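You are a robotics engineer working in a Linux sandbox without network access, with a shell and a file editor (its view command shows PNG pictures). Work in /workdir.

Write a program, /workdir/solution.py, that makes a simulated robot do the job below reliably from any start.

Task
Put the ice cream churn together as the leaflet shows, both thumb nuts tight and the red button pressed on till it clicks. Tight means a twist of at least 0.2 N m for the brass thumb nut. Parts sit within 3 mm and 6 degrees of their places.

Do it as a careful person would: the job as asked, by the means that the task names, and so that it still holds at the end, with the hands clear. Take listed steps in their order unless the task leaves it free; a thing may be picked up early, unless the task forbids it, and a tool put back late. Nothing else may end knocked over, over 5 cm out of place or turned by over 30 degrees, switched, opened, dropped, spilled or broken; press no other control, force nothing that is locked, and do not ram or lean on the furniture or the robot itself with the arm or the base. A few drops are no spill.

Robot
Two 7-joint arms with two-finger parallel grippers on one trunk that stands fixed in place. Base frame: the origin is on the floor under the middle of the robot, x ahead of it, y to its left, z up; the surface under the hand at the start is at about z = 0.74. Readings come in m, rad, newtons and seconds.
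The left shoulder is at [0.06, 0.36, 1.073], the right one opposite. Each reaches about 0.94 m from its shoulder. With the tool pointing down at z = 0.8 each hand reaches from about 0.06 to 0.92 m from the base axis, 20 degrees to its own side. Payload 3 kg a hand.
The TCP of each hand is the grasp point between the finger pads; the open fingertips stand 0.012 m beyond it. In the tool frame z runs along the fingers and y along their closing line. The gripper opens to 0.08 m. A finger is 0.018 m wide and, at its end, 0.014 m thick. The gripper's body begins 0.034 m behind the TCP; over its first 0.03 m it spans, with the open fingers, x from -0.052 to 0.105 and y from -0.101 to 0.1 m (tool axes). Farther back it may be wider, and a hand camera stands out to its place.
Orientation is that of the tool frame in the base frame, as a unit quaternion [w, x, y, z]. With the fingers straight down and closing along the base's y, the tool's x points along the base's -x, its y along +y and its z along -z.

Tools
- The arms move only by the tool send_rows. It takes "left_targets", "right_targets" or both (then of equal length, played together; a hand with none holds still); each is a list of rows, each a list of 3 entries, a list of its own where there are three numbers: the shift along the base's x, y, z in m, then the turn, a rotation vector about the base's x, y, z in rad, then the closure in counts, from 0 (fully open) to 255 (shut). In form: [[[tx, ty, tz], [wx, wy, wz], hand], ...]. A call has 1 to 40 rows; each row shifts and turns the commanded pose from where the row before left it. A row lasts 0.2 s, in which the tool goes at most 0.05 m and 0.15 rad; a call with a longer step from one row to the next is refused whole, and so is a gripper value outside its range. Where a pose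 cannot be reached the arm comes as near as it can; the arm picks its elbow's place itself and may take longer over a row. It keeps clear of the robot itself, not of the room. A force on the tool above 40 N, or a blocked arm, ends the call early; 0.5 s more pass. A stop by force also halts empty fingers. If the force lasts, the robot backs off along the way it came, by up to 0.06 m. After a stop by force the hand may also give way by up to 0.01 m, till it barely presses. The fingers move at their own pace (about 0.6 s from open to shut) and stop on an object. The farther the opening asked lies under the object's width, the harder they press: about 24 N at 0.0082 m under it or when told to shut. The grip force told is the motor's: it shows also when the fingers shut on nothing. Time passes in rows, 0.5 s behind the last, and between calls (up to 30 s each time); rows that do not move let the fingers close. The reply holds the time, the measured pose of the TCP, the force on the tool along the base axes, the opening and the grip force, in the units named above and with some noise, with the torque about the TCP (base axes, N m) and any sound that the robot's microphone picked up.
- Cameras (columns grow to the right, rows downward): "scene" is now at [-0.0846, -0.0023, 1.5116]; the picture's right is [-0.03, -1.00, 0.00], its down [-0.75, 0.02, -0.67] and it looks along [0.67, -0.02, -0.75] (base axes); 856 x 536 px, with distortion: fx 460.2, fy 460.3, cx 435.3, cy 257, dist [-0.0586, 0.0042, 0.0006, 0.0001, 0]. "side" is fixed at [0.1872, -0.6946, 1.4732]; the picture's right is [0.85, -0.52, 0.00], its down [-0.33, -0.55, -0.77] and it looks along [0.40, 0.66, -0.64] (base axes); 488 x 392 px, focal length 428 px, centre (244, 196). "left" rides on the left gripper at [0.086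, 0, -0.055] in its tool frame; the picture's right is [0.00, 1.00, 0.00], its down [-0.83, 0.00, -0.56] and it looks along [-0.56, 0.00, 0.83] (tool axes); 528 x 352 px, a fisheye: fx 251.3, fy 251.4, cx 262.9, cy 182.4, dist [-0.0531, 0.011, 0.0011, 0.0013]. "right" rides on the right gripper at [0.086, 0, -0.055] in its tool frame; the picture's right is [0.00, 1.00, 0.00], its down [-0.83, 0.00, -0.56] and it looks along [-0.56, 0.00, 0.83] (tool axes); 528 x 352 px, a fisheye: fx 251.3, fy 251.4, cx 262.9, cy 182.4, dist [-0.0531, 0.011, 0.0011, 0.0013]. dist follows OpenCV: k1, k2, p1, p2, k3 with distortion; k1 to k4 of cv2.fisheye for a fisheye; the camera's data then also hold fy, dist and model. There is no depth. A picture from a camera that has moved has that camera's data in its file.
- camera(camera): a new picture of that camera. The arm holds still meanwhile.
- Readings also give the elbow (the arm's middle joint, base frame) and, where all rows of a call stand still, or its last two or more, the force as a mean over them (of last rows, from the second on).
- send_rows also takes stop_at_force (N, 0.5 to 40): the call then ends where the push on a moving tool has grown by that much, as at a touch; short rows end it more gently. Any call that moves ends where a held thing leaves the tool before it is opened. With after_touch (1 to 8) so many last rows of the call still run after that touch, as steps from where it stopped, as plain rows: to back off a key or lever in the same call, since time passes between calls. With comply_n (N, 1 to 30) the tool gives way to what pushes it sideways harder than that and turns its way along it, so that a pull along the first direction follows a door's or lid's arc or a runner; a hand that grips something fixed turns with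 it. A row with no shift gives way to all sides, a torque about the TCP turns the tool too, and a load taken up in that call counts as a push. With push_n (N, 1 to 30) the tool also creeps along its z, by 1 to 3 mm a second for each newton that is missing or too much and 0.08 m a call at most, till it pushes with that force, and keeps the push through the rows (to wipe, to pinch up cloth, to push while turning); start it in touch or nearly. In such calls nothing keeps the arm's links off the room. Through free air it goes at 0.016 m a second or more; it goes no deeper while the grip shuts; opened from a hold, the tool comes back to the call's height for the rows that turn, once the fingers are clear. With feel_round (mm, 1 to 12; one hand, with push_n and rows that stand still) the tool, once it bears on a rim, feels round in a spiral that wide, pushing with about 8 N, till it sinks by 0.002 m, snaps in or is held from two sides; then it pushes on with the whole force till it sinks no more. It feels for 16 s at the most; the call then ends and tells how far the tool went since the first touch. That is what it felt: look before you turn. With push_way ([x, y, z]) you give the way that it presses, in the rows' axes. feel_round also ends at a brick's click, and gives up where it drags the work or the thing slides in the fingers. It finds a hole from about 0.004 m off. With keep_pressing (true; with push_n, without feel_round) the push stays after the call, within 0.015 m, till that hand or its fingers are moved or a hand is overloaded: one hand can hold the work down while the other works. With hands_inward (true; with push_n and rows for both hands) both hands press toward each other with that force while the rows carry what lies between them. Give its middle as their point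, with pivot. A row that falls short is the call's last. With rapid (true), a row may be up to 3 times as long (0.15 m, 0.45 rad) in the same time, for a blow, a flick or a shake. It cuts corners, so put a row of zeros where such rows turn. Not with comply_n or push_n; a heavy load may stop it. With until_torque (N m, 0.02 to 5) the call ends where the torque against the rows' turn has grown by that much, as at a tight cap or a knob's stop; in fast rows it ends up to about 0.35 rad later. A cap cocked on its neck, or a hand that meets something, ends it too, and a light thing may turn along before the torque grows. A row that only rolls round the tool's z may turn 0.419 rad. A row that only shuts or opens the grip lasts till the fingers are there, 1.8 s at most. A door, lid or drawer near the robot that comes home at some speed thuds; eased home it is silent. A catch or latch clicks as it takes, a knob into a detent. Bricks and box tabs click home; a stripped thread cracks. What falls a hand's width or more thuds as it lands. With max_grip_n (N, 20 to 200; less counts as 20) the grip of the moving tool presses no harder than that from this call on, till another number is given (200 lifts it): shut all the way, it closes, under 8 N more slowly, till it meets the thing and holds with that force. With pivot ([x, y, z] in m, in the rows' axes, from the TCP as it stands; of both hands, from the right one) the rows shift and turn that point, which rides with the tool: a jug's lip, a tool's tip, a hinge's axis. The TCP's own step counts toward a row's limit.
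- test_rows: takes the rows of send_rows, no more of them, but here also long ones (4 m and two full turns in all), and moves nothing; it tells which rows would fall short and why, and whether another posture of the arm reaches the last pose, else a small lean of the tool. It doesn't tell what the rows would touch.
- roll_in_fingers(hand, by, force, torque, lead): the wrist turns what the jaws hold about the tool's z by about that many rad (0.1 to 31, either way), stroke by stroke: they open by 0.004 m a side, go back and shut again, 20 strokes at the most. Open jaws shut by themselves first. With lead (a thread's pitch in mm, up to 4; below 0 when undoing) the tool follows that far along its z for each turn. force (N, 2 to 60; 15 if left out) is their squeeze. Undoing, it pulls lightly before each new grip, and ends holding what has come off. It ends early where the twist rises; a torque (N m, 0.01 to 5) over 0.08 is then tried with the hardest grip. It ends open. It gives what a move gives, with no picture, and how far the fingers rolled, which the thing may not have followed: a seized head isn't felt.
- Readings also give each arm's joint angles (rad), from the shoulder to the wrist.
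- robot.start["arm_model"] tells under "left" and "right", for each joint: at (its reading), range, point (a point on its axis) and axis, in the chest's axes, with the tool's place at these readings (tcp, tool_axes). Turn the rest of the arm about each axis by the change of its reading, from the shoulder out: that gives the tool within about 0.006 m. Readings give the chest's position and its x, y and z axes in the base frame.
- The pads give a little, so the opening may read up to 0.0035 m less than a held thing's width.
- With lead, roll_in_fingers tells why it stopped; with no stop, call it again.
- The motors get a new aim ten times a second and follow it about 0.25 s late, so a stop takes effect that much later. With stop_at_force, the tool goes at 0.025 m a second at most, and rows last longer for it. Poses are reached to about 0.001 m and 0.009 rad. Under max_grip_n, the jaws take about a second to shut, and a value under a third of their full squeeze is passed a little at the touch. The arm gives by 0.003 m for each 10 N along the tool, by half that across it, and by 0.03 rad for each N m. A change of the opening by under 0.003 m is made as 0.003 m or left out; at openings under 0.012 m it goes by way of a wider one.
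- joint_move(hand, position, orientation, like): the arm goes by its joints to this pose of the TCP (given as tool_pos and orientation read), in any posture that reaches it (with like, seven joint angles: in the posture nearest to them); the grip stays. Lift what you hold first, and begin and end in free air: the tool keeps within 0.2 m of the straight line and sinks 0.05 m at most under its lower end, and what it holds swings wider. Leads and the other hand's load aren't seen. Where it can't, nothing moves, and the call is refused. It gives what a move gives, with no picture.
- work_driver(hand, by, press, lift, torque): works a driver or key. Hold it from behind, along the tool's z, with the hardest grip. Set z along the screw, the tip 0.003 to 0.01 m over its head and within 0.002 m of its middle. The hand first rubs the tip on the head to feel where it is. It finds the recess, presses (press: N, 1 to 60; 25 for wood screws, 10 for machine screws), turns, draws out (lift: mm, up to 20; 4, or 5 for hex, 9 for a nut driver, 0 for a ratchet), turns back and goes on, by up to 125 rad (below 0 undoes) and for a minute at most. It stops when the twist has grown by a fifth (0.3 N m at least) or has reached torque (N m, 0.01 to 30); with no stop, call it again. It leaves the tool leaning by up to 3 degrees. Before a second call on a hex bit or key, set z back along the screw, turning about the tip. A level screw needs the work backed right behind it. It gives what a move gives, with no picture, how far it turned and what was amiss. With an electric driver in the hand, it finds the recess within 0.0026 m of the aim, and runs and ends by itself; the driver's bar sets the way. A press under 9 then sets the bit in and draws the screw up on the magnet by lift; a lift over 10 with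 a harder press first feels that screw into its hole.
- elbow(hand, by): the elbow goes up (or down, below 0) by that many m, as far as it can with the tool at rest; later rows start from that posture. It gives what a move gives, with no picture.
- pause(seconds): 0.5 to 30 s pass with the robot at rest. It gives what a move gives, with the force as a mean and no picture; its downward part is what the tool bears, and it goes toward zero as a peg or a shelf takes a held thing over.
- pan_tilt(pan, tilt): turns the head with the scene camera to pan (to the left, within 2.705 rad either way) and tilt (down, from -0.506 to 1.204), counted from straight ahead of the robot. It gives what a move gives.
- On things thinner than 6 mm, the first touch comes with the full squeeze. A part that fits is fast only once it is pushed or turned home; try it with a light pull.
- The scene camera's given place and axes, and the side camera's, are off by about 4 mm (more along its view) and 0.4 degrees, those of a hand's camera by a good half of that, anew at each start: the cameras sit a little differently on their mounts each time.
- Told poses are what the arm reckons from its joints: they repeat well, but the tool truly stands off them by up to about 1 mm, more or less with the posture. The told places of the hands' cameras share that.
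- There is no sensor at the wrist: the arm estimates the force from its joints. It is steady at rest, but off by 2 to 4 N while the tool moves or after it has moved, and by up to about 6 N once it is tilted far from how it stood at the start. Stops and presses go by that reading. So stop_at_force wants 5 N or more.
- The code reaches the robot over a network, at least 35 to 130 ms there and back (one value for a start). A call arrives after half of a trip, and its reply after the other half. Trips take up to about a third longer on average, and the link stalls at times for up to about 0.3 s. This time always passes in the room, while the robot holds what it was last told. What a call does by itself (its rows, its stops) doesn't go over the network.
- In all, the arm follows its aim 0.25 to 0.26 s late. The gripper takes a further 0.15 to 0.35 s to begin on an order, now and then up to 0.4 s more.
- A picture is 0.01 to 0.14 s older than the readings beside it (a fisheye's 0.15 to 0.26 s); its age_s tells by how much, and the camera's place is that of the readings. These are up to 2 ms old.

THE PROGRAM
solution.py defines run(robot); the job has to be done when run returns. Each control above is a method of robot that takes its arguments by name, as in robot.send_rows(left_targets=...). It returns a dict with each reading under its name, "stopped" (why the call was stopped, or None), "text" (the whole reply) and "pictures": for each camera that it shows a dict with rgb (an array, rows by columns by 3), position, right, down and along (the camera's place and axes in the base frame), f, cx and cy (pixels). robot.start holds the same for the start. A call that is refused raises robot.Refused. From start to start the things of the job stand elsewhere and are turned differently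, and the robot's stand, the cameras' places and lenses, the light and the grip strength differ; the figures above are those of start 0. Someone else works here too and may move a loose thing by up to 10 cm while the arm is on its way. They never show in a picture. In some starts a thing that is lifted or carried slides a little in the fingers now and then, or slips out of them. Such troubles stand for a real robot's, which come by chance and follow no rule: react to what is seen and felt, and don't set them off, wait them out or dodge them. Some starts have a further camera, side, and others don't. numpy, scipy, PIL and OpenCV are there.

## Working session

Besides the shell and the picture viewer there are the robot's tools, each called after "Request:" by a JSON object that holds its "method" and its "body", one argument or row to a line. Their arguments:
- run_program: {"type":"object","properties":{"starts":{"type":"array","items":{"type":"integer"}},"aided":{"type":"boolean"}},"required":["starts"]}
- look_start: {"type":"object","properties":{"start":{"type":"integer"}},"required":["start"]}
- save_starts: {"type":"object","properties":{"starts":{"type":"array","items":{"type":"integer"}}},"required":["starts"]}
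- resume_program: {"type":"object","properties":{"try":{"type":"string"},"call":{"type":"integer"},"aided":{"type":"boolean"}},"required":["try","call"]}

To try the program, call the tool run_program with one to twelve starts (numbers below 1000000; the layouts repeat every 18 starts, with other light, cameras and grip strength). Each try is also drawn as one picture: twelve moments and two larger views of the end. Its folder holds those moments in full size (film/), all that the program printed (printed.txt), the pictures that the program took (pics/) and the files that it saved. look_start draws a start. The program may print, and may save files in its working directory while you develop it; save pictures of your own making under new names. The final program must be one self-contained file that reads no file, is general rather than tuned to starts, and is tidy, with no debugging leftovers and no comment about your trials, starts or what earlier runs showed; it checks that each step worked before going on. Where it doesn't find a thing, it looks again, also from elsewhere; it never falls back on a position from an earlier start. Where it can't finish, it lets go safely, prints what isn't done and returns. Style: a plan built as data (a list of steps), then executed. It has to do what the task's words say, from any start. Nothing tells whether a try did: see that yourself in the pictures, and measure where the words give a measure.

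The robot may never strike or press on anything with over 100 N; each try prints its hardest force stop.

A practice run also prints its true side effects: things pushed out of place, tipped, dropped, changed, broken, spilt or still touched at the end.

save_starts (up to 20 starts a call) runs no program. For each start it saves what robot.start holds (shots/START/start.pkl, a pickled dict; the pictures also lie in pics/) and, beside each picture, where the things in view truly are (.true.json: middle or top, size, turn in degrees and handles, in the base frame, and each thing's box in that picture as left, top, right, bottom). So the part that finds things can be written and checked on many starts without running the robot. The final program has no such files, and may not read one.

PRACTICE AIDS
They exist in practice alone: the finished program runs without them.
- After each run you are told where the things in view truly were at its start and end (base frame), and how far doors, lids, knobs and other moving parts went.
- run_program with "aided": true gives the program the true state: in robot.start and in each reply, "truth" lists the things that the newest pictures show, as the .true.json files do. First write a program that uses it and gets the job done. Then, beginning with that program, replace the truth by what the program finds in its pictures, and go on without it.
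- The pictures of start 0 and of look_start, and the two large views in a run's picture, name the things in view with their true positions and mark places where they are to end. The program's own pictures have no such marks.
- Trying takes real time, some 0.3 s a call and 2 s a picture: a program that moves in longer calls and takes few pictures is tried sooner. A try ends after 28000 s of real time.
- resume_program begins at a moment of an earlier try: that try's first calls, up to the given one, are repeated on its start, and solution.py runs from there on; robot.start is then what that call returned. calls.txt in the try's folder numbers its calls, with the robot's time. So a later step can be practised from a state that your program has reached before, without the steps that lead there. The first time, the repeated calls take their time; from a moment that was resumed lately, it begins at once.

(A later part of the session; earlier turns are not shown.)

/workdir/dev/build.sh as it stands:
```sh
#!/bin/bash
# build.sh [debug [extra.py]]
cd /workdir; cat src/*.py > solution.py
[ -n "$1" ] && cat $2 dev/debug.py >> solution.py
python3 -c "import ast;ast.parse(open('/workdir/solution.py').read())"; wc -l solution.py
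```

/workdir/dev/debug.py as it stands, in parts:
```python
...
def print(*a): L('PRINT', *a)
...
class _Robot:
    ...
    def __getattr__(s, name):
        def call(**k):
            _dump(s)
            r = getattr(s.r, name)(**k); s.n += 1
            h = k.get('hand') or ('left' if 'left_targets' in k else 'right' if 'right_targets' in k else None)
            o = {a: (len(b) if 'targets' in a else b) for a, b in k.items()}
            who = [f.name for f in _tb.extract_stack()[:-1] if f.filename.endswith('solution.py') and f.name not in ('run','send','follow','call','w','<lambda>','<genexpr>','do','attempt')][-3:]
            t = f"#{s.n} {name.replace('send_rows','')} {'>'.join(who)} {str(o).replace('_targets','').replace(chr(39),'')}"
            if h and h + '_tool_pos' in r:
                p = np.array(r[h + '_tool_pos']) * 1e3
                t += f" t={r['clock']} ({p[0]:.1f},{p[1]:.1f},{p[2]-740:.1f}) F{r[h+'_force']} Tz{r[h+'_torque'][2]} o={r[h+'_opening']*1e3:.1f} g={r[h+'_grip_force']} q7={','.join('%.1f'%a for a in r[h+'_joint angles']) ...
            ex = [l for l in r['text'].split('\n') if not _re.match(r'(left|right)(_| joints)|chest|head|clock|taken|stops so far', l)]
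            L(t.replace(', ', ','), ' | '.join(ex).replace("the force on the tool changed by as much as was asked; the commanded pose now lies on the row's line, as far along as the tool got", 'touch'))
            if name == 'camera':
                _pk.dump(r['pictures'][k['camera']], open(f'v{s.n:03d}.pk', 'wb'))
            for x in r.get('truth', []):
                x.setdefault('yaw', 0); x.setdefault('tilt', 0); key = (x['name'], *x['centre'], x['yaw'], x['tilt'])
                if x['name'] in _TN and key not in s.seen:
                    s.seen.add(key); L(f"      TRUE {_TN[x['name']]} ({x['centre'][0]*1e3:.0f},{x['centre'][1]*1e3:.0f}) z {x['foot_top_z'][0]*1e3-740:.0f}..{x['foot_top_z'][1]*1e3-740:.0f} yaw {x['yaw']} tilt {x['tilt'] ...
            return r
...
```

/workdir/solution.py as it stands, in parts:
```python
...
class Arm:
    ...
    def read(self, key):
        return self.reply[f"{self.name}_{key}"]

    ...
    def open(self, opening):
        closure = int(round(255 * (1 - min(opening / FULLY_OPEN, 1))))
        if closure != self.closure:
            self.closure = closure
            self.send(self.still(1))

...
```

```bash
cd /workdir && cat src/f_job.py
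```

```text
# ---------------------------------------------------------------- the job

THREAD_LEAD = 1.0 * MM / (2 * np.pi)  # per radian
TIGHT = 0.2         # N m
NUT_SQUEEZE = 28.0  # N; with it the fingers slip on a tight nut before the whole pail turns along
PRESS = 28.0        # N
STROKE = 2.2        # how far the wrist is wound to either side (rad)
SEARCH = sorted(itertools.product(0.85 * np.arange(-4, 5), repeat=2),  # mm in the tool's axes; the camera
                key=lambda spot: np.hypot(spot[0], 2.2 * spot[1]))     # tells y far better than x


@dataclass
class Step:
    part: str
    onto: str            # the part that guides it
    seat: tuple          # where it ends, in the pail's frame (mm)
    entry: float         # the height at which it begins to engage (mm)
    rest: float          # the height down to which the fingers bring it (mm)
    turns: tuple = ANY_TURN  # its possible turns in the pail's frame (degrees)
    spins: tuple = None  # the grasps that suit, if not all
    gap: float = 12      # by how much the fingers open to let it go (mm)
    wiggle: float = 0    # the turn to try where it does not go on at once (degrees)
    tries: int = 24      # how often it is offered before it is taken anew
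    sag: float = 0       # how far it tips under its own weight once it is on (degrees)
    fasten: object = None
    thing: Thing = None  # the part that this step has put on
    turned: float = 0    # how far that has been screwed down (rad)
    fast: bool = False   # whether it can no longer be lifted off

    def seats(self, pail):
        return [pail @ pose(np.r_[self.seat[:2], self.rest] * MM, rot(z=np.radians(turn))) for turn in self.turns]

    def holds(self, seat):
        """Whether a part at this pose in the pail's frame sits in its place, fastened or not."""
        tilt = max(0.07, 4 * MM / KINDS[self.part].shape.radius) + np.radians(self.sag)
        return apart(seat, np.array(self.seat) * MM) < 4.5 * MM and tilt_of(seat) < tilt and \
            self.seat[2] - 4 < seat[2, 3] / MM < self.loose_height + 4

    @property
    def loose_height(self):
        return self.rest if self.fasten else self.seat[2]


class Job(Bench):
    # -- getting a part into a hand that reaches its seat

    def get_ready(self):
        """Finds everything, and measures the pail from near by."""
        self.find([self.pail, *self.parts])
        self.inspect(self.pail)
        self.make_room()

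    def openings(self):
        """For each loose part near the pail, the ways to take it if the pail were not there; the hardest first."""
        ways = {part: list(self.takings(part, part.handles(), 8 * MM, without=self.pail)) for part in self.loose()
                if apart(part.middle, self.pail.frame) < 0.4 and part.kind.shape.height_in(part.frame) < 0.01}
        return {part: ways[part] for part in sorted(ways, key=lambda part: len(ways[part])) if ways[part]}

    def workable(self, frame, openings, spare):
        """Whether, with the pail at this pose, the hands would reach all of it and the parts around it."""
        if not all(self.in_reach(frame @ pose((x * MM, 0, 0)), spare) for x in (STUD_X, -STUD_X, 0)):
            return False
        points = apply(frame, CHURN)
        return all(any(self.awkwardness(arm, part.frame @ grasp.frame, grasp.gape, points, spare / 2) < np.inf
                       for arm, grasp in takings) for part, takings in openings.items())

    def make_room(self):
        """Slides the pail by an ear, but only where that is needed and helps, and no farther than it takes."""
        def effort(move):
            hands = self.in_reach(shifted(start, move * (1, 1, 0)), 0.024)
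            return np.linalg.norm(move * (1, 1, 0.1)) - 0.03 * len(hands)

        def room(frame):
            return min(obstacles.query(apply(frame, PAIL.cloud[::5]), distance_upper_bound=FAR)[0].min(), 0.012)

        pail, start, openings = self.pail, self.pail.frame, self.openings()
        if self.workable(start, openings, 0.012):
            return
        obstacles = cKDTree(self.cloud(pail))
        least = room(start) - MM
        moves = np.mgrid[-0.24:0.05:0.02, -0.26:0.27:0.02, -0.9:0.91:0.45].reshape(3, -1).T
        for move in sorted(moves, key=effort):
            path = [pose(start[:3, 3] + (x, y, 0), rot(z=turn) @ start[:3, :3])
                    for x, y, turn in np.linspace(move / 12, move, 12)]
            if not (self.on_table(path[-1][:2, 3]) and all(room(frame) >= least for frame in path)
                    and self.workable(path[-1], openings, 0.024)):
                continue
            transfer = self.first_reachable(
                pail, self.transfers(pail, start, path[-1:], self.takings(pail, pail.kind.grasps()), margin=5 * MM))
            if transfer:
                arm = transfer.arm
                self.take(pail, arm, transfer.grasp)
                try:
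                    arm.follow([at_height(frame @ transfer.grasp.frame, arm.aim[2, 3]) for frame in path], 0.01)
                finally:
                    if arm.thing:
                        self.let_go(arm)
                return self.inspect(pail)

    def direct(self, step, thing, start):
        takings = itertools.product(self.arms, thing.kind.grasps(spins=step.spins, grips=1))
        return self.transfers(thing, start, step.seats(self.pail.frame), takings, step.gap * MM, 0.3 * MM)

    def bring_nearer(self, step, thing):
        """Sets a part down where a hand that reaches its seat can take it. Tells whether there was a way."""
        seat = step.seats(self.pail.frame)[0]
        return self.relay(thing, list(self.takings(thing, thing.handles())), seat[:3, 3],
                          self.in_reach(seat, 0.008), lambda start: self.direct(step, thing, start))

    def fetch(self, step):
        """Takes the step's part; gives the arm and the part's goal in the pail's frame."""
        loose = [thing for thing in self.named(step.part) if thing.seat is None]
        self.find([self.pail, *loose])
        seat = step.seats(self.pail.frame)[0][:3, 3]
        opposite = 2 * self.pail.frame[:3, 3] - seat
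        thing = min(loose, key=lambda t: apart(t.frame, seat) - apart(t.frame, opposite))
        for _ in range(5):
            if thing.fallen:
                self.inspect(thing)
            transfer = self.first_reachable(thing, self.direct(step, thing, thing.frame))
            if transfer:
                self.take(thing, transfer.arm, transfer.grasp)
                return transfer.arm, inv(self.pail.frame) @ transfer.goal
            if not (self.upend(thing) if thing.toppled else self.bring_nearer(step, thing)):
                break
        self.inspect(thing)
        self.make_room()
        raise Mishap(f"no hand can bring the {thing.name} to the pail")

    # -- putting it on

    def check_churn(self, view, guide):
        """Measures the pail and the part on it that guides the next one; gives by how much the pail has moved."""
        moved = self.refine(view, self.pail)
        self.place(self.pail, PAIL.grounded(self.measure(view, self.pail, slack_of((2, 2, 0.3), (0, 0, 2)))[0]))
        if guide is not self.pail:
            frame, quality = self.measure(view, guide, slack_of((1.5, 1.5, 0.1), (0, 0, 1)))
            if quality > 0.45:
                self.place(guide, frame)
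        return moved

    def tool_for(self, step, arm, goal, height):
        """The pose of the tool that holds the part upright at a height (mm), in line with its guide."""
        guide = self.named(step.onto)[0]
        if guide is not self.pail:
            keyed = wrap(yaw_of(guide.seat), guide.kind.period) if step.wiggle else 0
            goal = pose(guide.seat[:3, 3], rot(z=keyed)) @ goal
        return self.pail.frame @ at_height(goal, height * MM) @ inv(arm.hold)

    def sight(self, arm, guide):
        """Measures the part in the fingers and the churn in one picture; tells whether the pail is where it was."""
        view = arm.look()
        if not self.check_hold(arm, view):
            raise Mishap(f"the {arm.thing.name} hangs loosely in the fingers")
        return self.check_churn(view, guide) < 4 * MM

    def insert(self, step, arm, goal):
        """Lowers the part to its place. Where it bears too soon, it is lifted a little and offered a bit aside."""
        offers = [pose((x * MM, y * MM, 0)) for x, y in SEARCH]
        for k, turn in enumerate((1, -1, 2, -2, 4, -4) if step.wiggle else ()):
            offers.insert(3 + 2 * k, pose(rotation=rot(z=np.radians(turn * step.wiggle))))
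        level, queue, found = step.entry, offers[:step.tries], np.eye(4)
        while queue:
            offer = found @ queue.pop(0)
            home, over = (self.tool_for(step, arm, goal, height) @ offer for height in (step.rest, level + 2.5))
            if arm.clearance(home, arm.width, self.cloud(arm.thing)) <= 0:
                raise Mishap(f"the {step.part} has slid too far in the fingers")
            arm.settle(over, lever=arm.thing.kind.shape.radius * bool(step.wiggle))
            lands = step.rest == step.seat[2] or step.fasten
            left = (arm.lower(home[2, 3] - 2 * MM * bool(lands)) - home[2, 3]) / MM
            if left < 2.5:
                return
            if step.rest + left < level - 3:
                level, queue, found = step.rest + left, offers[:step.tries], offer
            arm.follow([shifted(arm.aim, 4 * MM * UP)])
            if not self.sight(arm, self.pail):
                raise Mishap("the pail has moved")
        raise Mishap(f"the {step.part} does not go on")

    def put_on(self, step):
        arm, goal = self.fetch(step)
        self.sounds.clear()
        thing, guide, high = arm.thing, self.named(step.onto)[0], max(step.entry + 16, 160)
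        for _ in range(3):
            self.travel(arm, self.tool_for(step, arm, goal, high))
            if self.sight(arm, guide):
                break
        arm.follow([self.tool_for(step, arm, goal, height) for height in (high, step.entry + 10)], 0.015)
        self.sight(arm, guide)
        self.insert(step, arm, goal)
        self.let_go(arm, step.gap * MM)
        self.count_in(step, thing)
        arm.follow([backed_off(arm.aim)], 0.015)

    def count_in(self, step, thing):
        """From now on the part counts as a piece of the churn, settled in its place."""
        seat = at_height(upright(inv(self.pail.frame) @ thing.frame), step.loose_height * MM)
        step.thing, thing.seat = thing, seat @ pose(rotation=rot(y=np.radians(step.sag)))
        self.place(thing, self.pail.frame @ thing.seat)

    def confirm(self, step):
        """Checks that the step's part sits in its place, if need be from another side. Gives the arm over it."""
        thing, tilt = step.thing, 0.5 + step.sag / 2
        for turn in (0, 1.6):
            arm, view = self.look_at(thing.frame[:3, 3], max(step.entry, 150) * MM + 0.035, turn)
            self.check_churn(view, self.pail)
            frame, quality = self.measure(view, thing, slack_of((1.5, 1.5, 1.5), (tilt, tilt, 10)))
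            if quality > 0.4 and step.holds(inv(self.pail.frame) @ frame):
                self.place(thing, self.measure(view, thing, slack_of((1.5, 1.5, 0), (0, 0, 10)))[0])
                return arm
        raise Astray(thing, "does not sit in its place")

    # -- fastening

    def screw_down(self, step, arm):
        """Runs a nut down its stud in long strokes, then nudges it on till the wrist has felt it tight many times."""
        nut, grasp = step.thing, step.thing.kind.grasps()[0]
        thread, felt = (step.rest - step.seat[2]) * MM / THREAD_LEAD, 0
        arm.width = grasp.width
        arm.open(arm.width + step.gap * MM)
        while felt < 6:
            left = thread - step.turned
            if left < -10:
                step.turned = thread
                raise Mishap("the nut does not get tight")
            self.place(nut, at_height(nut.frame, TABLE_Z + step.seat[2] * MM + max(left, 0) * THREAD_LEAD))
            stroke = np.clip(left - 0.6, 0.15 if felt else 0.2, 2 * STROKE)
            place = apply(nut.frame, grasp.frame[:3, 3])
            if arm.wound - stroke < -STROKE - 0.1 or arm.tool[2, 3] > place[2] + 0.01:
                arm.roll(STROKE - arm.wound, 0.4)
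                arm.settle(pose(place, arm.aim[:3, :3]), 0.7 * MM, 0)
            arm.shut(NUT_SQUEEZE)
            if not arm.grips():
                arm.open(arm.width + step.gap * MM)
                raise Astray(nut, "is not on its stud")
            turn, stopped = arm.roll(-stroke, np.clip(stroke / 5, 0.04, 0.28), THREAD_LEAD * (left > 0),
                                     until_torque=1.5 * TIGHT)
            step.turned -= turn
            step.fast = step.turned > 2 * np.pi
            self.place(nut, nut.frame @ pose(rotation=rot(z=turn)))
            loaded = arm.read("torque")[2]
            arm.open(arm.width + step.gap * MM)
            felt = felt + bool(stopped or loaded - arm.read("torque")[2] >= TIGHT) if -turn < 0.3 else 0
        arm.follow([backed_off(arm.aim)], 0.015)

    def click_on(self, step, arm):
        """Presses the button home with the shut fingertips."""
        top = apply(step.thing.frame, (0, 0, BUTTON.corners[:, 2].max() + FINGERTIP))
        arm.shut()
        arm.settle(pose(top + 5 * MM * UP, arm.aim[:3, :3]), lever=0)
        arm.lower(top[2] - 0.018, PRESS, MM)
        arm.follow([backed_off(arm.aim)], 0.015)
        step.fast = any("click" in sound or "snap" in sound for sound in self.sounds)
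        if not step.fast:
            raise Mishap("the button has not clicked")

    # -- one step of the plan

    def do(self, step):
        if step.thing is None:
            self.put_on(step)
        self.find([self.pail])
        arm = self.confirm(step)
        if step.fasten:
            step.fasten(self, step, arm)
            self.confirm(step)

    def trace(self, step, thing):
        """Finds out where a part has got to: into its place after all, onto the table or onto the churn."""
        near = np.append(thing.middle[:2], TABLE_Z)
        step.thing = thing.frame = thing.seat = None
        thing.fallen = True
        _, view = self.look_at(near, 0.28)
        if apart(near, self.pail.frame) < 0.15:
            self.refine(view, self.pail)
            for height in (step.seat[2], step.rest, step.entry):
                seat = at_height(step.seats(self.pail.frame)[0], TABLE_Z + height * MM)
                if self.spot(view, thing, seat[:3, 3], 0.04, rests=[(seat, thing.kind.period)]):
                    if step.holds(inv(self.pail.frame) @ thing.frame):
                        self.count_in(step, thing)
                    return
        step.turned = 0
        self.spot(view, thing, near, 0.25)

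    def recover(self, step, mishap):
        if isinstance(mishap, Bump):
            mishap.arm.follow([shifted(mishap.arm.aim, 0.08 * UP)], 0.01)
            doubted = [self.pail, *self.loose()]
            for thing in doubted:
                self.place(thing, None)
            self.find(doubted)
        for arm in self.arms:
            if arm.thing:
                self.find([self.pail])
                self.put_back(arm)
        if isinstance(mishap, Astray) and mishap.thing is not self.pail and not step.fast:
            self.find([self.pail])
            self.trace(step, mishap.thing)

    def attempt(self, step, tries=12):
        """Does a step, recovering from what goes wrong on the way. Tells whether it is done."""
        last = None
        for _ in range(tries):
            try:
                self.recover(step, last)
                if not self.riders(self.pail):
                    self.get_ready()
                self.do(step)
                return True
            except (Mishap, self.robot.Refused) as mishap:
                print(f"{step.part}: {mishap}")
                last = mishap
            if sum(arm.bumps for arm in self.arms) > 3:
                break
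        return False

    def withdraw(self):
        """Puts down what is still held and takes the hands clear."""
        for action, arm in itertools.product((self.put_back, self.ease_down, self.park), self.arms):
            try:
                if arm.thing or action == self.park:
                    action(arm)
            except (Mishap, self.robot.Refused) as mishap:
                print(mishap)


def make_plan():
    nut = dict(part="nut", onto="pail", entry=150, rest=140, gap=10, fasten=Job.screw_down)
    return [
        Step("can", "pail", (0, 0, 12), entry=24, rest=12, gap=6, tries=3),
        Step("paddle", "can", (0, 0, 16), entry=100, rest=16, turns=(0, 90, 180, 270), gap=20, tries=5),
        Step("lid", "paddle", (0, 0, 93.5), entry=179, rest=124),
        Step("bridge", "pail", (0, 0, 126), entry=179, rest=126, turns=(0, 180), spins=(90, 270), wiggle=0.6),
        Step(seat=(STUD_X, 0, 134), **nut),
        Step(seat=(-STUD_X, 0, 134), **nut),
        Step("crank", "paddle", (0, 0, 152), entry=179, rest=152, turns=(90, 270), spins=(0,), wiggle=5, sag=4.5),
        Step("button", "paddle", (0, 0, 171), entry=179, rest=172, fasten=Job.click_on),
    ]


def run(robot):
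    job, plan = Job(robot), make_plan()
    undone = list(itertools.dropwhile(job.attempt, plan))
    job.withdraw()
    print("Not done: " + ", ".join(step.part for step in undone) if undone else "The churn is put together.")
```

```bash
cd /workdir && awk 'length>120{print FILENAME": "FNR": "length}' solution.py; python3 -m pyflakes solution.py 2>&1 | head; python3 - <<'E'
import ast,re,collections
s=open('solution.py').read()
t=ast.parse(s)
defs=[]
for n in ast.walk(t):
    if isinstance(n,(ast.FunctionDef,ast.ClassDef)): defs.append(n.name)
for n in t.body:
    if isinstance(n,ast.Assign):
        for x in ast.walk(n.targets[0]):
            if isinstance(x,ast.Name): defs.append(x.id)
c=collections.Counter(re.findall(r'\w+',s))
print([d for d in defs if c[d]<2])
attrs=set(re.findall(r'self\.(\w+)',s)); print([a for a in attrs if c[a]<2])
L=s.split('\n')
for i in range(len(L)-3):
    if L[i]==''==L[i+1]==L[i+2]: print('3 blanks',i+1)
for i,l in enumerate(L):
    if l.startswith('# ----'): print(i+1,repr(L[i-2][:30]),repr(L[i-1][:30]),l[-40:])
E
grep -n "open(\|pickle\|import \|truth" solution.py | grep -v "arm.open\|def open"
```

```text
python3.13: No module named pyflakes
['run']
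[]
3 blanks 277
3 blanks 870
16 '' '' ---------------------------------- poses
80 '' '' --------------------------- solid models
199 '' '' ---- the churn and its surroundings (mm)
354 '}' '' --------------------------------- seeing
607 '                    for frame ' '    return sorted((result for ' ------------------------------- the arms
873 '' '' nch: finding, taking and carrying things
1310 '                       lambda ' '' -------------------------------- the job
2:import itertools
3:from dataclasses import dataclass, field
5:import cv2
6:import numpy as np
7:from scipy.spatial import Delaunay, cKDTree
8:from scipy.spatial.transform import Rotation
```

```bash
cd /workdir && python3 - <<'E'
import glob
fs=sorted(glob.glob('src/*.py'))
for f in fs:
    s=open(f).read().strip('\n')+'\n'
    if f!=fs[-1]: s+='\n\n'
    open(f,'w').write(s)
E
dev/build.sh && cp -r src /tmp/src_027 && cat dev/fake.py | head -60 && timeout 100 python3 dev/fake.py 2 2>&1 | tail -8; tail -5 solution.py
```

```text
1656 solution.py
# smoke test: perfect kinematic robot that only has the start pictures
import sys,os,pickle,numpy as np
from scipy.spatial.transform import Rotation as Ro
os.makedirs('/tmp/fk',exist_ok=True); os.chdir('/tmp/fk')
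class Fake:
    class Refused(Exception): pass
    def __init__(s,n): s.start=pickle.load(open(f'/workdir/shots/{n}/start.pkl','rb')); s.st=dict(s.start,text='')
    def send_rows(s,**k):
        for h in ('left','right'):
            for d,w,g in k.get(h+'_targets',[]):
                assert np.linalg.norm(d)<=.05 and np.linalg.norm(w)<=.15,(d,w)
                s.st[h+'_tool_pos']=list(np.add(s.st[h+'_tool_pos'],d)); s.st[h+'_orientation']=list(np.roll((Ro.from_rotvec(w)*Ro.from_quat(np.roll(s.st[h+'_orientation'],-1))).as_quat(),1)); s.st[h+'_opening']=.08*(1-g/255)
        return dict(s.st)
    def camera(s,camera): return dict(text='',pictures={camera:s.start['pictures'][camera]})
    def __getattr__(s,n): return lambda **k:dict(s.st)
import runpy; runpy.run_path('/workdir/solution.py')['run'](Fake(int(sys.argv[1])))
def run(robot):
    job, plan = Job(robot), make_plan()
    undone = list(itertools.dropwhile(job.attempt, plan))
    job.withdraw()
    print("Not done: " + ", ".join(step.part for step in undone) if undone else "The churn is put together.")
```

```bash
cd /workdir && timeout 100 python3 -u dev/fake.py 2 2>&1 | tail -8
```

```text
can: the can did not come between the fingers
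can: the can did not come between the fingers
can: the can did not come between the fingers
can: the can did not come between the fingers
can: the can did not come between the fingers
can: the can did not come between the fingers
can: the can did not come between the fingers
```

Request:
{"method": "run_program", "body": {
  "starts": [100,101,102,103,104,105,106,107,108,109,110,111]
}}

```text
start 100: the program ran to its end; ended at 797 s after 466 calls; force stops 0; side effects: none; picture: runs/028_start100/film.png
truly, at the start (base frame, m): wooden churn pail middle [0.661, 0.165, 0.815], turned -101.0 degrees; churn can middle [0.48, 0.099, 0.784], turned -117.0 degrees; churn paddle middle [0.739, 0.405, 0.821], turned 134.0 degrees; blue can lid middle [0.562, 0.446, 0.754], turned 78.0 degrees; red churn bridge middle [0.713, -0.13, 0.753], turned -83.0 degrees; churn crank middle [0.542, 0.333, 0.762], turned -172.0 degrees; brass thumb nut middle [0.792, -0.111, 0.748], turned -159.0 degrees; brass thumb nut middle [0.588, -0.026, 0.748], turned 131.0 degrees; red crank button middle [0.564, -0.151, 0.748], turned 49.0 degrees
truly, at the end (base frame, m): wooden churn pail middle [0.659, 0.164, 0.815], turned -109.0 degrees; churn can middle [0.659, 0.164, 0.796], turned -120.0 degrees; churn paddle middle [0.659, 0.164, 0.837], turned 162.0 degrees; blue can lid middle [0.659, 0.164, 0.847], turned 74.0 degrees; red churn bridge middle [0.659, 0.165, 0.879], turned -109.0 degrees; churn crank middle [0.687, 0.154, 0.913], turned -19.0 degrees; brass thumb nut middle [0.689, 0.253, 0.882], turned 169.0 degrees; brass thumb nut middle [0.629, 0.075, 0.882], turned 102.0 degrees; red crank button middle [0.659, 0.164, 0.919], turned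 47.0 degrees
nut: the nut is not in the fingers
The churn is put together.

start 101: the program ran to its end; ended at 790 s after 430 calls; force stops 0; side effects: none; picture: runs/028_start101/film.png
truly, at the start (base frame, m): wooden churn pail middle [0.526, 0.059, 0.815], turned -88.0 degrees; churn can middle [0.425, 0.28, 0.784], turned -164.0 degrees; churn paddle middle [0.622, 0.305, 0.821], turned 8.0 degrees; blue can lid middle [0.536, 0.5, 0.754], turned -121.0 degrees; red churn bridge middle [0.632, -0.253, 0.753], turned 14.0 degrees; churn crank middle [0.408, -0.151, 0.762], turned -8.0 degrees; brass thumb nut middle [0.652, 0.005, 0.748], turned -57.0 degrees; brass thumb nut middle [0.56, -0.117, 0.748], turned -178.0 degrees; red crank button middle [0.353, -0.05, 0.748], turned -39.0 degrees; churn leaflet middle [0.852, 0.096, 0.873], turned -85.0 degrees
truly, at the end (base frame, m): wooden churn pail middle [0.538, 0.058, 0.815], turned -104.0 degrees; churn can middle [0.539, 0.058, 0.796], turned 179.0 degrees; churn paddle middle [0.539, 0.058, 0.837], turned -15.0 degrees; blue can lid middle [0.539, 0.058, 0.847], turned -144.0 degrees; red churn bridge middle [0.539, 0.058, 0.879], turned 76.0 degrees; churn crank middle [0.568, 0.051, 0.913], turned -15.0 degrees; brass thumb nut middle [0.561, 0.149, 0.882], turned -7.0 degrees; brass thumb nut middle [0.516, -0.033, 0.882], turned 93.0 degrees; red crank button middle [0.539, 0.058, 0.919], turned -36.0 degrees
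bridge: the bridge is not in the fingers
The churn is put together.

start 102: the program ran to its end; ended at 766 s after 461 calls; force stops 0; side effects: none; picture: runs/028_start102/film.png
truly, at the start (base frame, m): wooden churn pail middle [0.771, -0.002, 0.815], turned 101.0 degrees; churn can middle [0.59, 0.084, 0.784], turned 112.0 degrees; churn paddle middle [0.912, 0.349, 0.821], turned -117.0 degrees; blue can lid middle [0.639, 0.461, 0.754], turned 11.0 degrees; red churn bridge middle [0.785, -0.342, 0.753], turned -9.0 degrees; churn crank middle [0.756, -0.222, 0.762], turned -118.0 degrees; brass thumb nut middle [0.549, -0.011, 0.748], turned 167.0 degrees; brass thumb nut middle [0.637, -0.203, 0.748], turned -44.0 degrees; red crank button middle [0.628, -0.071, 0.748], turned -163.0 degrees
truly, at the end (base frame, m): wooden churn pail middle [0.731, -0.003, 0.815], turned 87.0 degrees; churn can middle [0.731, -0.004, 0.796], turned 88.0 degrees; churn paddle middle [0.732, -0.003, 0.837], turned -93.0 degrees; blue can lid middle [0.732, -0.003, 0.847], turned -10.0 degrees; red churn bridge middle [0.732, -0.003, 0.879], turned -94.0 degrees; churn crank middle [0.762, -0.005, 0.913], turned -3.0 degrees; brass thumb nut middle [0.737, 0.091, 0.882], turned 73.0 degrees; brass thumb nut middle [0.725, -0.097, 0.882], turned -88.0 degrees; red crank button middle [0.732, -0.003, 0.919], turned -166.0 degrees
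The churn is put together.

start 103: the program ran to its end; ended at 902 s after 549 calls; force stops 0; side effects: none; picture: runs/028_start103/film.png
truly, at the start (base frame, m): wooden churn pail middle [0.781, -0.039, 0.815], turned -168.0 degrees; churn can middle [0.578, 0.01, 0.784], turned 152.0 degrees; churn paddle middle [0.62, 0.138, 0.821], turned -64.0 degrees; blue can lid middle [0.746, 0.316, 0.754], turned 176.0 degrees; red churn bridge middle [0.77, -0.211, 0.753], turned -175.0 degrees; churn crank middle [0.57, -0.129, 0.762], turned -91.0 degrees; brass thumb nut middle [0.712, -0.32, 0.748], turned -175.0 degrees; brass thumb nut middle [0.599, -0.292, 0.748], turned 47.0 degrees; red crank button middle [0.654, -0.332, 0.748], turned 48.0 degrees
truly, at the end (base frame, m): wooden churn pail middle [0.712, -0.013, 0.815], turned -128.0 degrees; churn can middle [0.712, -0.013, 0.796], turned 151.0 degrees; churn paddle middle [0.712, -0.013, 0.837], turned -38.0 degrees; blue can lid middle [0.712, -0.013, 0.847], turned 172.0 degrees; red churn bridge middle [0.713, -0.013, 0.879], turned -128.0 degrees; churn crank middle [0.736, -0.031, 0.913], turned -38.0 degrees; brass thumb nut middle [0.77, 0.062, 0.882], turned 116.0 degrees; brass thumb nut middle [0.655, -0.087, 0.882], turned -35.0 degrees; red crank button middle [0.712, -0.012, 0.92], turned 52.0 degrees
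can: the can is not in the fingers
The churn is put together.

start 104: the program ran to its end; ended at 801 s after 462 calls; force stops 0; side effects: none; picture: runs/028_start104/film.png
truly, at the start (base frame, m): wooden churn pail middle [0.677, 0.108, 0.815], turned 6.0 degrees; churn can middle [0.732, 0.486, 0.784], turned -178.0 degrees; churn paddle middle [0.489, 0.172, 0.821], turned 124.0 degrees; blue can lid middle [0.648, 0.326, 0.754], turned -15.0 degrees; red churn bridge middle [0.835, -0.182, 0.753], turned 6.0 degrees; churn crank middle [0.524, -0.234, 0.762], turned -111.0 degrees; brass thumb nut middle [0.763, -0.036, 0.748], turned 125.0 degrees; brass thumb nut middle [0.679, -0.09, 0.748], turned -175.0 degrees; red crank button middle [0.65, -0.024, 0.748], turned -164.0 degrees; churn leaflet middle [0.94, 0.152, 0.873], turned -98.0 degrees
truly, at the end (base frame, m): wooden churn pail middle [0.68, 0.111, 0.815], turned 1.0 degrees; churn can middle [0.681, 0.111, 0.796], turned -176.0 degrees; churn paddle middle [0.681, 0.111, 0.837], turned 92.0 degrees; blue can lid middle [0.681, 0.111, 0.847], turned -14.0 degrees; red churn bridge middle [0.681, 0.11, 0.879], turned 1.0 degrees; churn crank middle [0.683, 0.081, 0.913], turned -88.0 degrees; brass thumb nut middle [0.774, 0.113, 0.882], turned 100.0 degrees; brass thumb nut middle [0.586, 0.108, 0.882], turned 158.0 degrees; red crank button middle [0.681, 0.111, 0.919], turned 151.0 degrees
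paddle: the paddle is not in the fingers
bridge: the bridge does not lie as it did
The churn is put together.

start 105: the program ran to its end; ended at 739 s after 432 calls; force stops 0; side effects: none; picture: runs/028_start105/film.png
truly, at the start (base frame, m): wooden churn pail middle [0.675, 0.081, 0.815], turned -145.0 degrees; churn can middle [0.468, 0.14, 0.784], turned -2.0 degrees; churn paddle middle [0.747, 0.293, 0.821], turned -176.0 degrees; blue can lid middle [0.565, 0.398, 0.754], turned 8.0 degrees; red churn bridge middle [0.714, -0.258, 0.753], turned 79.0 degrees; churn crank middle [0.548, -0.243, 0.762], turned -140.0 degrees; brass thumb nut middle [0.445, -0.022, 0.748], turned -100.0 degrees; brass thumb nut middle [0.57, -0.115, 0.748], turned 157.0 degrees; red crank button middle [0.581, -0.342, 0.748], turned -176.0 degrees
truly, at the end (base frame, m): wooden churn pail middle [0.671, 0.079, 0.815], turned -148.0 degrees; churn can middle [0.671, 0.078, 0.796], turned -12.0 degrees; churn paddle middle [0.671, 0.079, 0.837], turned -148.0 degrees; blue can lid middle [0.671, 0.079, 0.847], turned 11.0 degrees; red churn bridge middle [0.671, 0.078, 0.879], turned 32.0 degrees; churn crank middle [0.687, 0.054, 0.913], turned -58.0 degrees; brass thumb nut middle [0.591, 0.029, 0.882], turned -127.0 degrees; brass thumb nut middle [0.751, 0.129, 0.882], turned 130.0 degrees; red crank button middle [0.67, 0.079, 0.92], turned -174.0 degrees
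The churn is put together.

start 106: the program ran to its end; ended at 740 s after 427 calls; force stops 0; side effects: none; picture: runs/028_start106/film.png
truly, at the start (base frame, m): wooden churn pail middle [0.74, 0.15, 0.815], turned -90.0 degrees; churn can middle [0.643, 0.395, 0.784], turned 115.0 degrees; churn paddle middle [0.818, 0.358, 0.821], turned -38.0 degrees; blue can lid middle [0.831, 0.502, 0.754], turned -102.0 degrees; red churn bridge middle [0.558, -0.134, 0.753], turned 89.0 degrees; churn crank middle [0.582, 0.098, 0.762], turned -35.0 degrees; brass thumb nut middle [0.876, 0.091, 0.748], turned -14.0 degrees; brass thumb nut middle [0.59, 0.178, 0.748], turned 158.0 degrees; red crank button middle [0.632, -0.179, 0.748], turned 35.0 degrees
truly, at the end (base frame, m): wooden churn pail middle [0.679, -0.073, 0.815], turned -83.0 degrees; churn can middle [0.679, -0.074, 0.796], turned 94.0 degrees; churn paddle middle [0.68, -0.074, 0.837], turned -81.0 degrees; blue can lid middle [0.679, -0.075, 0.847], turned -113.0 degrees; red churn bridge middle [0.679, -0.074, 0.879], turned 97.0 degrees; churn crank middle [0.582, 0.098, 0.762], turned -35.0 degrees; brass thumb nut middle [0.881, 0.103, 0.754], turned -64.0 degrees; brass thumb nut middle [0.667, 0.02, 0.882], turned 113.0 degrees; red crank button middle [0.632, -0.179, 0.748], turned 35.0 degrees
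can: the can does not lie as it did
nut: the nut is not on its stud
nut: no hand can bring the nut to the pail
nut: the nut is not in the fingers
nut: no hand can bring the nut to the pail
nut: no hand can bring the nut to the pail
nut: no hand can bring the nut to the pail
nut: no hand can bring the nut to the pail
nut: no hand can bring the nut to the pail
nut: no hand can bring the nut to the pail
nut: no hand can bring the nut to the pail
nut: no hand can bring the nut to the pail
nut: no hand can bring the nut to the pail
nut: no hand can bring the nut to the pail
Not done: nut, crank, button

start 107: the program ran to its end; ended at 779 s after 359 calls; force stops 0; side effects: none; picture: runs/028_start107/film.png
truly, at the start (base frame, m): wooden churn pail middle [0.524, 0.123, 0.815], turned 0.0 degrees; churn can middle [0.425, 0.303, 0.784], turned 62.0 degrees; churn paddle middle [0.628, 0.313, 0.821], turned 46.0 degrees; blue can lid middle [0.47, 0.461, 0.754], turned 56.0 degrees; red churn bridge middle [0.565, -0.261, 0.753], turned 76.0 degrees; churn crank middle [0.415, -0.118, 0.762], turned -9.0 degrees; brass thumb nut middle [0.68, 0.091, 0.748], turned 153.0 degrees; brass thumb nut middle [0.385, -0.182, 0.748], turned -76.0 degrees; red crank button middle [0.488, -0.095, 0.748], turned -131.0 degrees; churn leaflet middle [0.861, 0.145, 0.873], turned -84.0 degrees
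truly, at the end (base frame, m): wooden churn pail middle [0.525, 0.132, 0.815], turned -7.0 degrees; churn can middle [0.525, 0.131, 0.796], turned 61.0 degrees; churn paddle middle [0.525, 0.132, 0.837], turned -6.0 degrees; blue can lid middle [0.525, 0.131, 0.847], turned 55.0 degrees; red churn bridge middle [0.525, 0.132, 0.879], turned 173.0 degrees; churn crank middle [0.415, -0.118, 0.762], turned -9.0 degrees; brass thumb nut middle [0.619, 0.12, 0.882], turned 67.0 degrees; brass thumb nut middle [0.385, -0.182, 0.748], turned -76.0 degrees; red crank button middle [0.488, -0.095, 0.748], turned -131.0 degrees
nut: the nut is not in the fingers
nut: the pail is not where it was
nut: the pail is not where it was
nut: the pail is not where it was
nut: the pail is not where it was
nut: the pail is not where it was
nut: the pail is not where it was
nut: the pail is not where it was
nut: the pail is not where it was
nut: the pail is not where it was
nut: the pail is not where it was
nut: the pail is not where it was
Not done: nut, nut, crank, button

start 108: the program ran to its end; ended at 857 s after 459 calls; force stops 0; side effects: none; picture: runs/028_start108/film.png
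truly, at the start (base frame, m): wooden churn pail middle [0.604, -0.009, 0.815], turned -93.0 degrees; churn can middle [0.448, 0.176, 0.784], turned -94.0 degrees; churn paddle middle [0.594, 0.167, 0.821], turned 4.0 degrees; blue can lid middle [0.662, 0.321, 0.754], turned 48.0 degrees; red churn bridge middle [0.555, -0.365, 0.753], turned 122.0 degrees; churn crank middle [0.419, -0.336, 0.762], turned 85.0 degrees; brass thumb nut middle [0.749, -0.108, 0.748], turned 43.0 degrees; brass thumb nut middle [0.603, -0.207, 0.748], turned -104.0 degrees; red crank button middle [0.469, 0.01, 0.748], turned -49.0 degrees; churn leaflet middle [0.901, 0.127, 0.873], turned -86.0 degrees
truly, at the end (base frame, m): wooden churn pail middle [0.602, -0.011, 0.815], turned -99.0 degrees; churn can middle [0.603, -0.011, 0.796], turned -103.0 degrees; churn paddle middle [0.603, -0.011, 0.837], turned -7.0 degrees; blue can lid middle [0.602, -0.011, 0.847], turned 40.0 degrees; red churn bridge middle [0.602, -0.01, 0.879], turned 82.0 degrees; churn crank middle [0.573, -0.008, 0.913], turned 173.0 degrees; brass thumb nut middle [0.616, 0.082, 0.882], turned -123.0 degrees; brass thumb nut middle [0.588, -0.104, 0.882], turned -139.0 degrees; red crank button middle [0.603, -0.011, 0.92], turned -56.0 degrees
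bridge: the bridge is not in the fingers
The churn is put together.

start 109: the program ran to its end; ended at 811 s after 473 calls; force stops 0; side effects: none; picture: runs/028_start109/film.png
truly, at the start (base frame, m): wooden churn pail middle [0.545, 0.104, 0.815], turned -73.0 degrees; churn can middle [0.546, 0.323, 0.784], turned -118.0 degrees; churn paddle middle [0.667, 0.309, 0.821], turned 4.0 degrees; blue can lid middle [0.573, 0.503, 0.754], turned 24.0 degrees; red churn bridge middle [0.695, -0.324, 0.753], turned -87.0 degrees; churn crank middle [0.702, 0.057, 0.762], turned -70.0 degrees; brass thumb nut middle [0.572, -0.164, 0.748], turned -10.0 degrees; brass thumb nut middle [0.773, -0.074, 0.748], turned -137.0 degrees; red crank button middle [0.862, -0.163, 0.748], turned 38.0 degrees; churn leaflet middle [0.935, 0.2, 0.873], turned -92.0 degrees
truly, at the end (base frame, m): wooden churn pail middle [0.546, 0.101, 0.815], turned -75.0 degrees; churn can middle [0.546, 0.1, 0.796], turned -121.0 degrees; churn paddle middle [0.546, 0.101, 0.837], turned 16.0 degrees; blue can lid middle [0.546, 0.101, 0.847], turned 27.0 degrees; red churn bridge middle [0.545, 0.101, 0.879], turned -75.0 degrees; churn crank middle [0.517, 0.093, 0.913], turned -164.0 degrees; brass thumb nut middle [0.571, 0.01, 0.882], turned -42.0 degrees; brass thumb nut middle [0.521, 0.191, 0.882], turned 173.0 degrees; red crank button middle [0.546, 0.101, 0.919], turned 125.0 degrees
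The churn is put together.

start 110: the program ran to its end; ended at 725 s after 432 calls; force stops 0; side effects: none; picture: runs/028_start110/film.png
truly, at the start (base frame, m): wooden churn pail middle [0.566, 0.086, 0.815], turned -94.0 degrees; churn can middle [0.463, 0.297, 0.784], turned -48.0 degrees; churn paddle middle [0.667, 0.285, 0.821], turned -123.0 degrees; blue can lid middle [0.496, 0.525, 0.754], turned -145.0 degrees; red churn bridge middle [0.653, -0.288, 0.753], turned -18.0 degrees; churn crank middle [0.466, -0.355, 0.762], turned 54.0 degrees; brass thumb nut middle [0.674, -0.131, 0.748], turned -59.0 degrees; brass thumb nut middle [0.39, 0.148, 0.748], turned -142.0 degrees; red crank button middle [0.458, -0.126, 0.748], turned 89.0 degrees; churn leaflet middle [0.854, 0.147, 0.873], turned -93.0 degrees
truly, at the end (base frame, m): wooden churn pail middle [0.569, 0.082, 0.815], turned -100.0 degrees; churn can middle [0.57, 0.082, 0.796], turned -59.0 degrees; churn paddle middle [0.569, 0.082, 0.837], turned -100.0 degrees; blue can lid middle [0.57, 0.082, 0.847], turned -150.0 degrees; red churn bridge middle [0.569, 0.083, 0.879], turned -100.0 degrees; churn crank middle [0.599, 0.077, 0.913], turned -10.0 degrees; brass thumb nut middle [0.552, -0.01, 0.882], turned -82.0 degrees; brass thumb nut middle [0.586, 0.175, 0.882], turned 172.0 degrees; red crank button middle [0.569, 0.082, 0.92], turned 95.0 degrees
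The churn is put together.

start 111: the program ran to its end; ended at 1033 s after 587 calls; force stops 0; side effects: none; picture: runs/028_start111/film.png
truly, at the start (base frame, m): wooden churn pail middle [0.69, 0.1, 0.815], turned -90.0 degrees; churn can middle [0.546, 0.522, 0.784], turned -152.0 degrees; churn paddle middle [0.692, 0.455, 0.821], turned 54.0 degrees; blue can lid middle [0.52, 0.175, 0.754], turned 105.0 degrees; red churn bridge middle [0.735, -0.109, 0.753], turned 23.0 degrees; churn crank middle [0.612, 0.302, 0.762], turned 86.0 degrees; brass thumb nut middle [0.817, 0.124, 0.748], turned 9.0 degrees; brass thumb nut middle [0.497, -0.217, 0.748], turned 109.0 degrees; red crank button middle [0.535, -0.123, 0.748], turned 52.0 degrees
truly, at the end (base frame, m): wooden churn pail middle [0.628, 0.059, 0.815], turned -96.0 degrees; churn can middle [0.629, 0.059, 0.796], turned -164.0 degrees; churn paddle middle [0.629, 0.059, 0.837], turned -6.0 degrees; blue can lid middle [0.629, 0.059, 0.847], turned 100.0 degrees; red churn bridge middle [0.629, 0.059, 0.879], turned 84.0 degrees; churn crank middle [0.659, 0.055, 0.913], turned -6.0 degrees; brass thumb nut middle [0.639, 0.152, 0.882], turned 59.0 degrees; brass thumb nut middle [0.618, -0.035, 0.882], turned 70.0 degrees; red crank button middle [0.629, 0.059, 0.919], turned 58.0 degrees
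nut: the nut does not lie as it did
nut: the nut is not where it was
nut: the nut is nowhere to be seen
crank: the crank is not in the fingers
The churn is put together.
```

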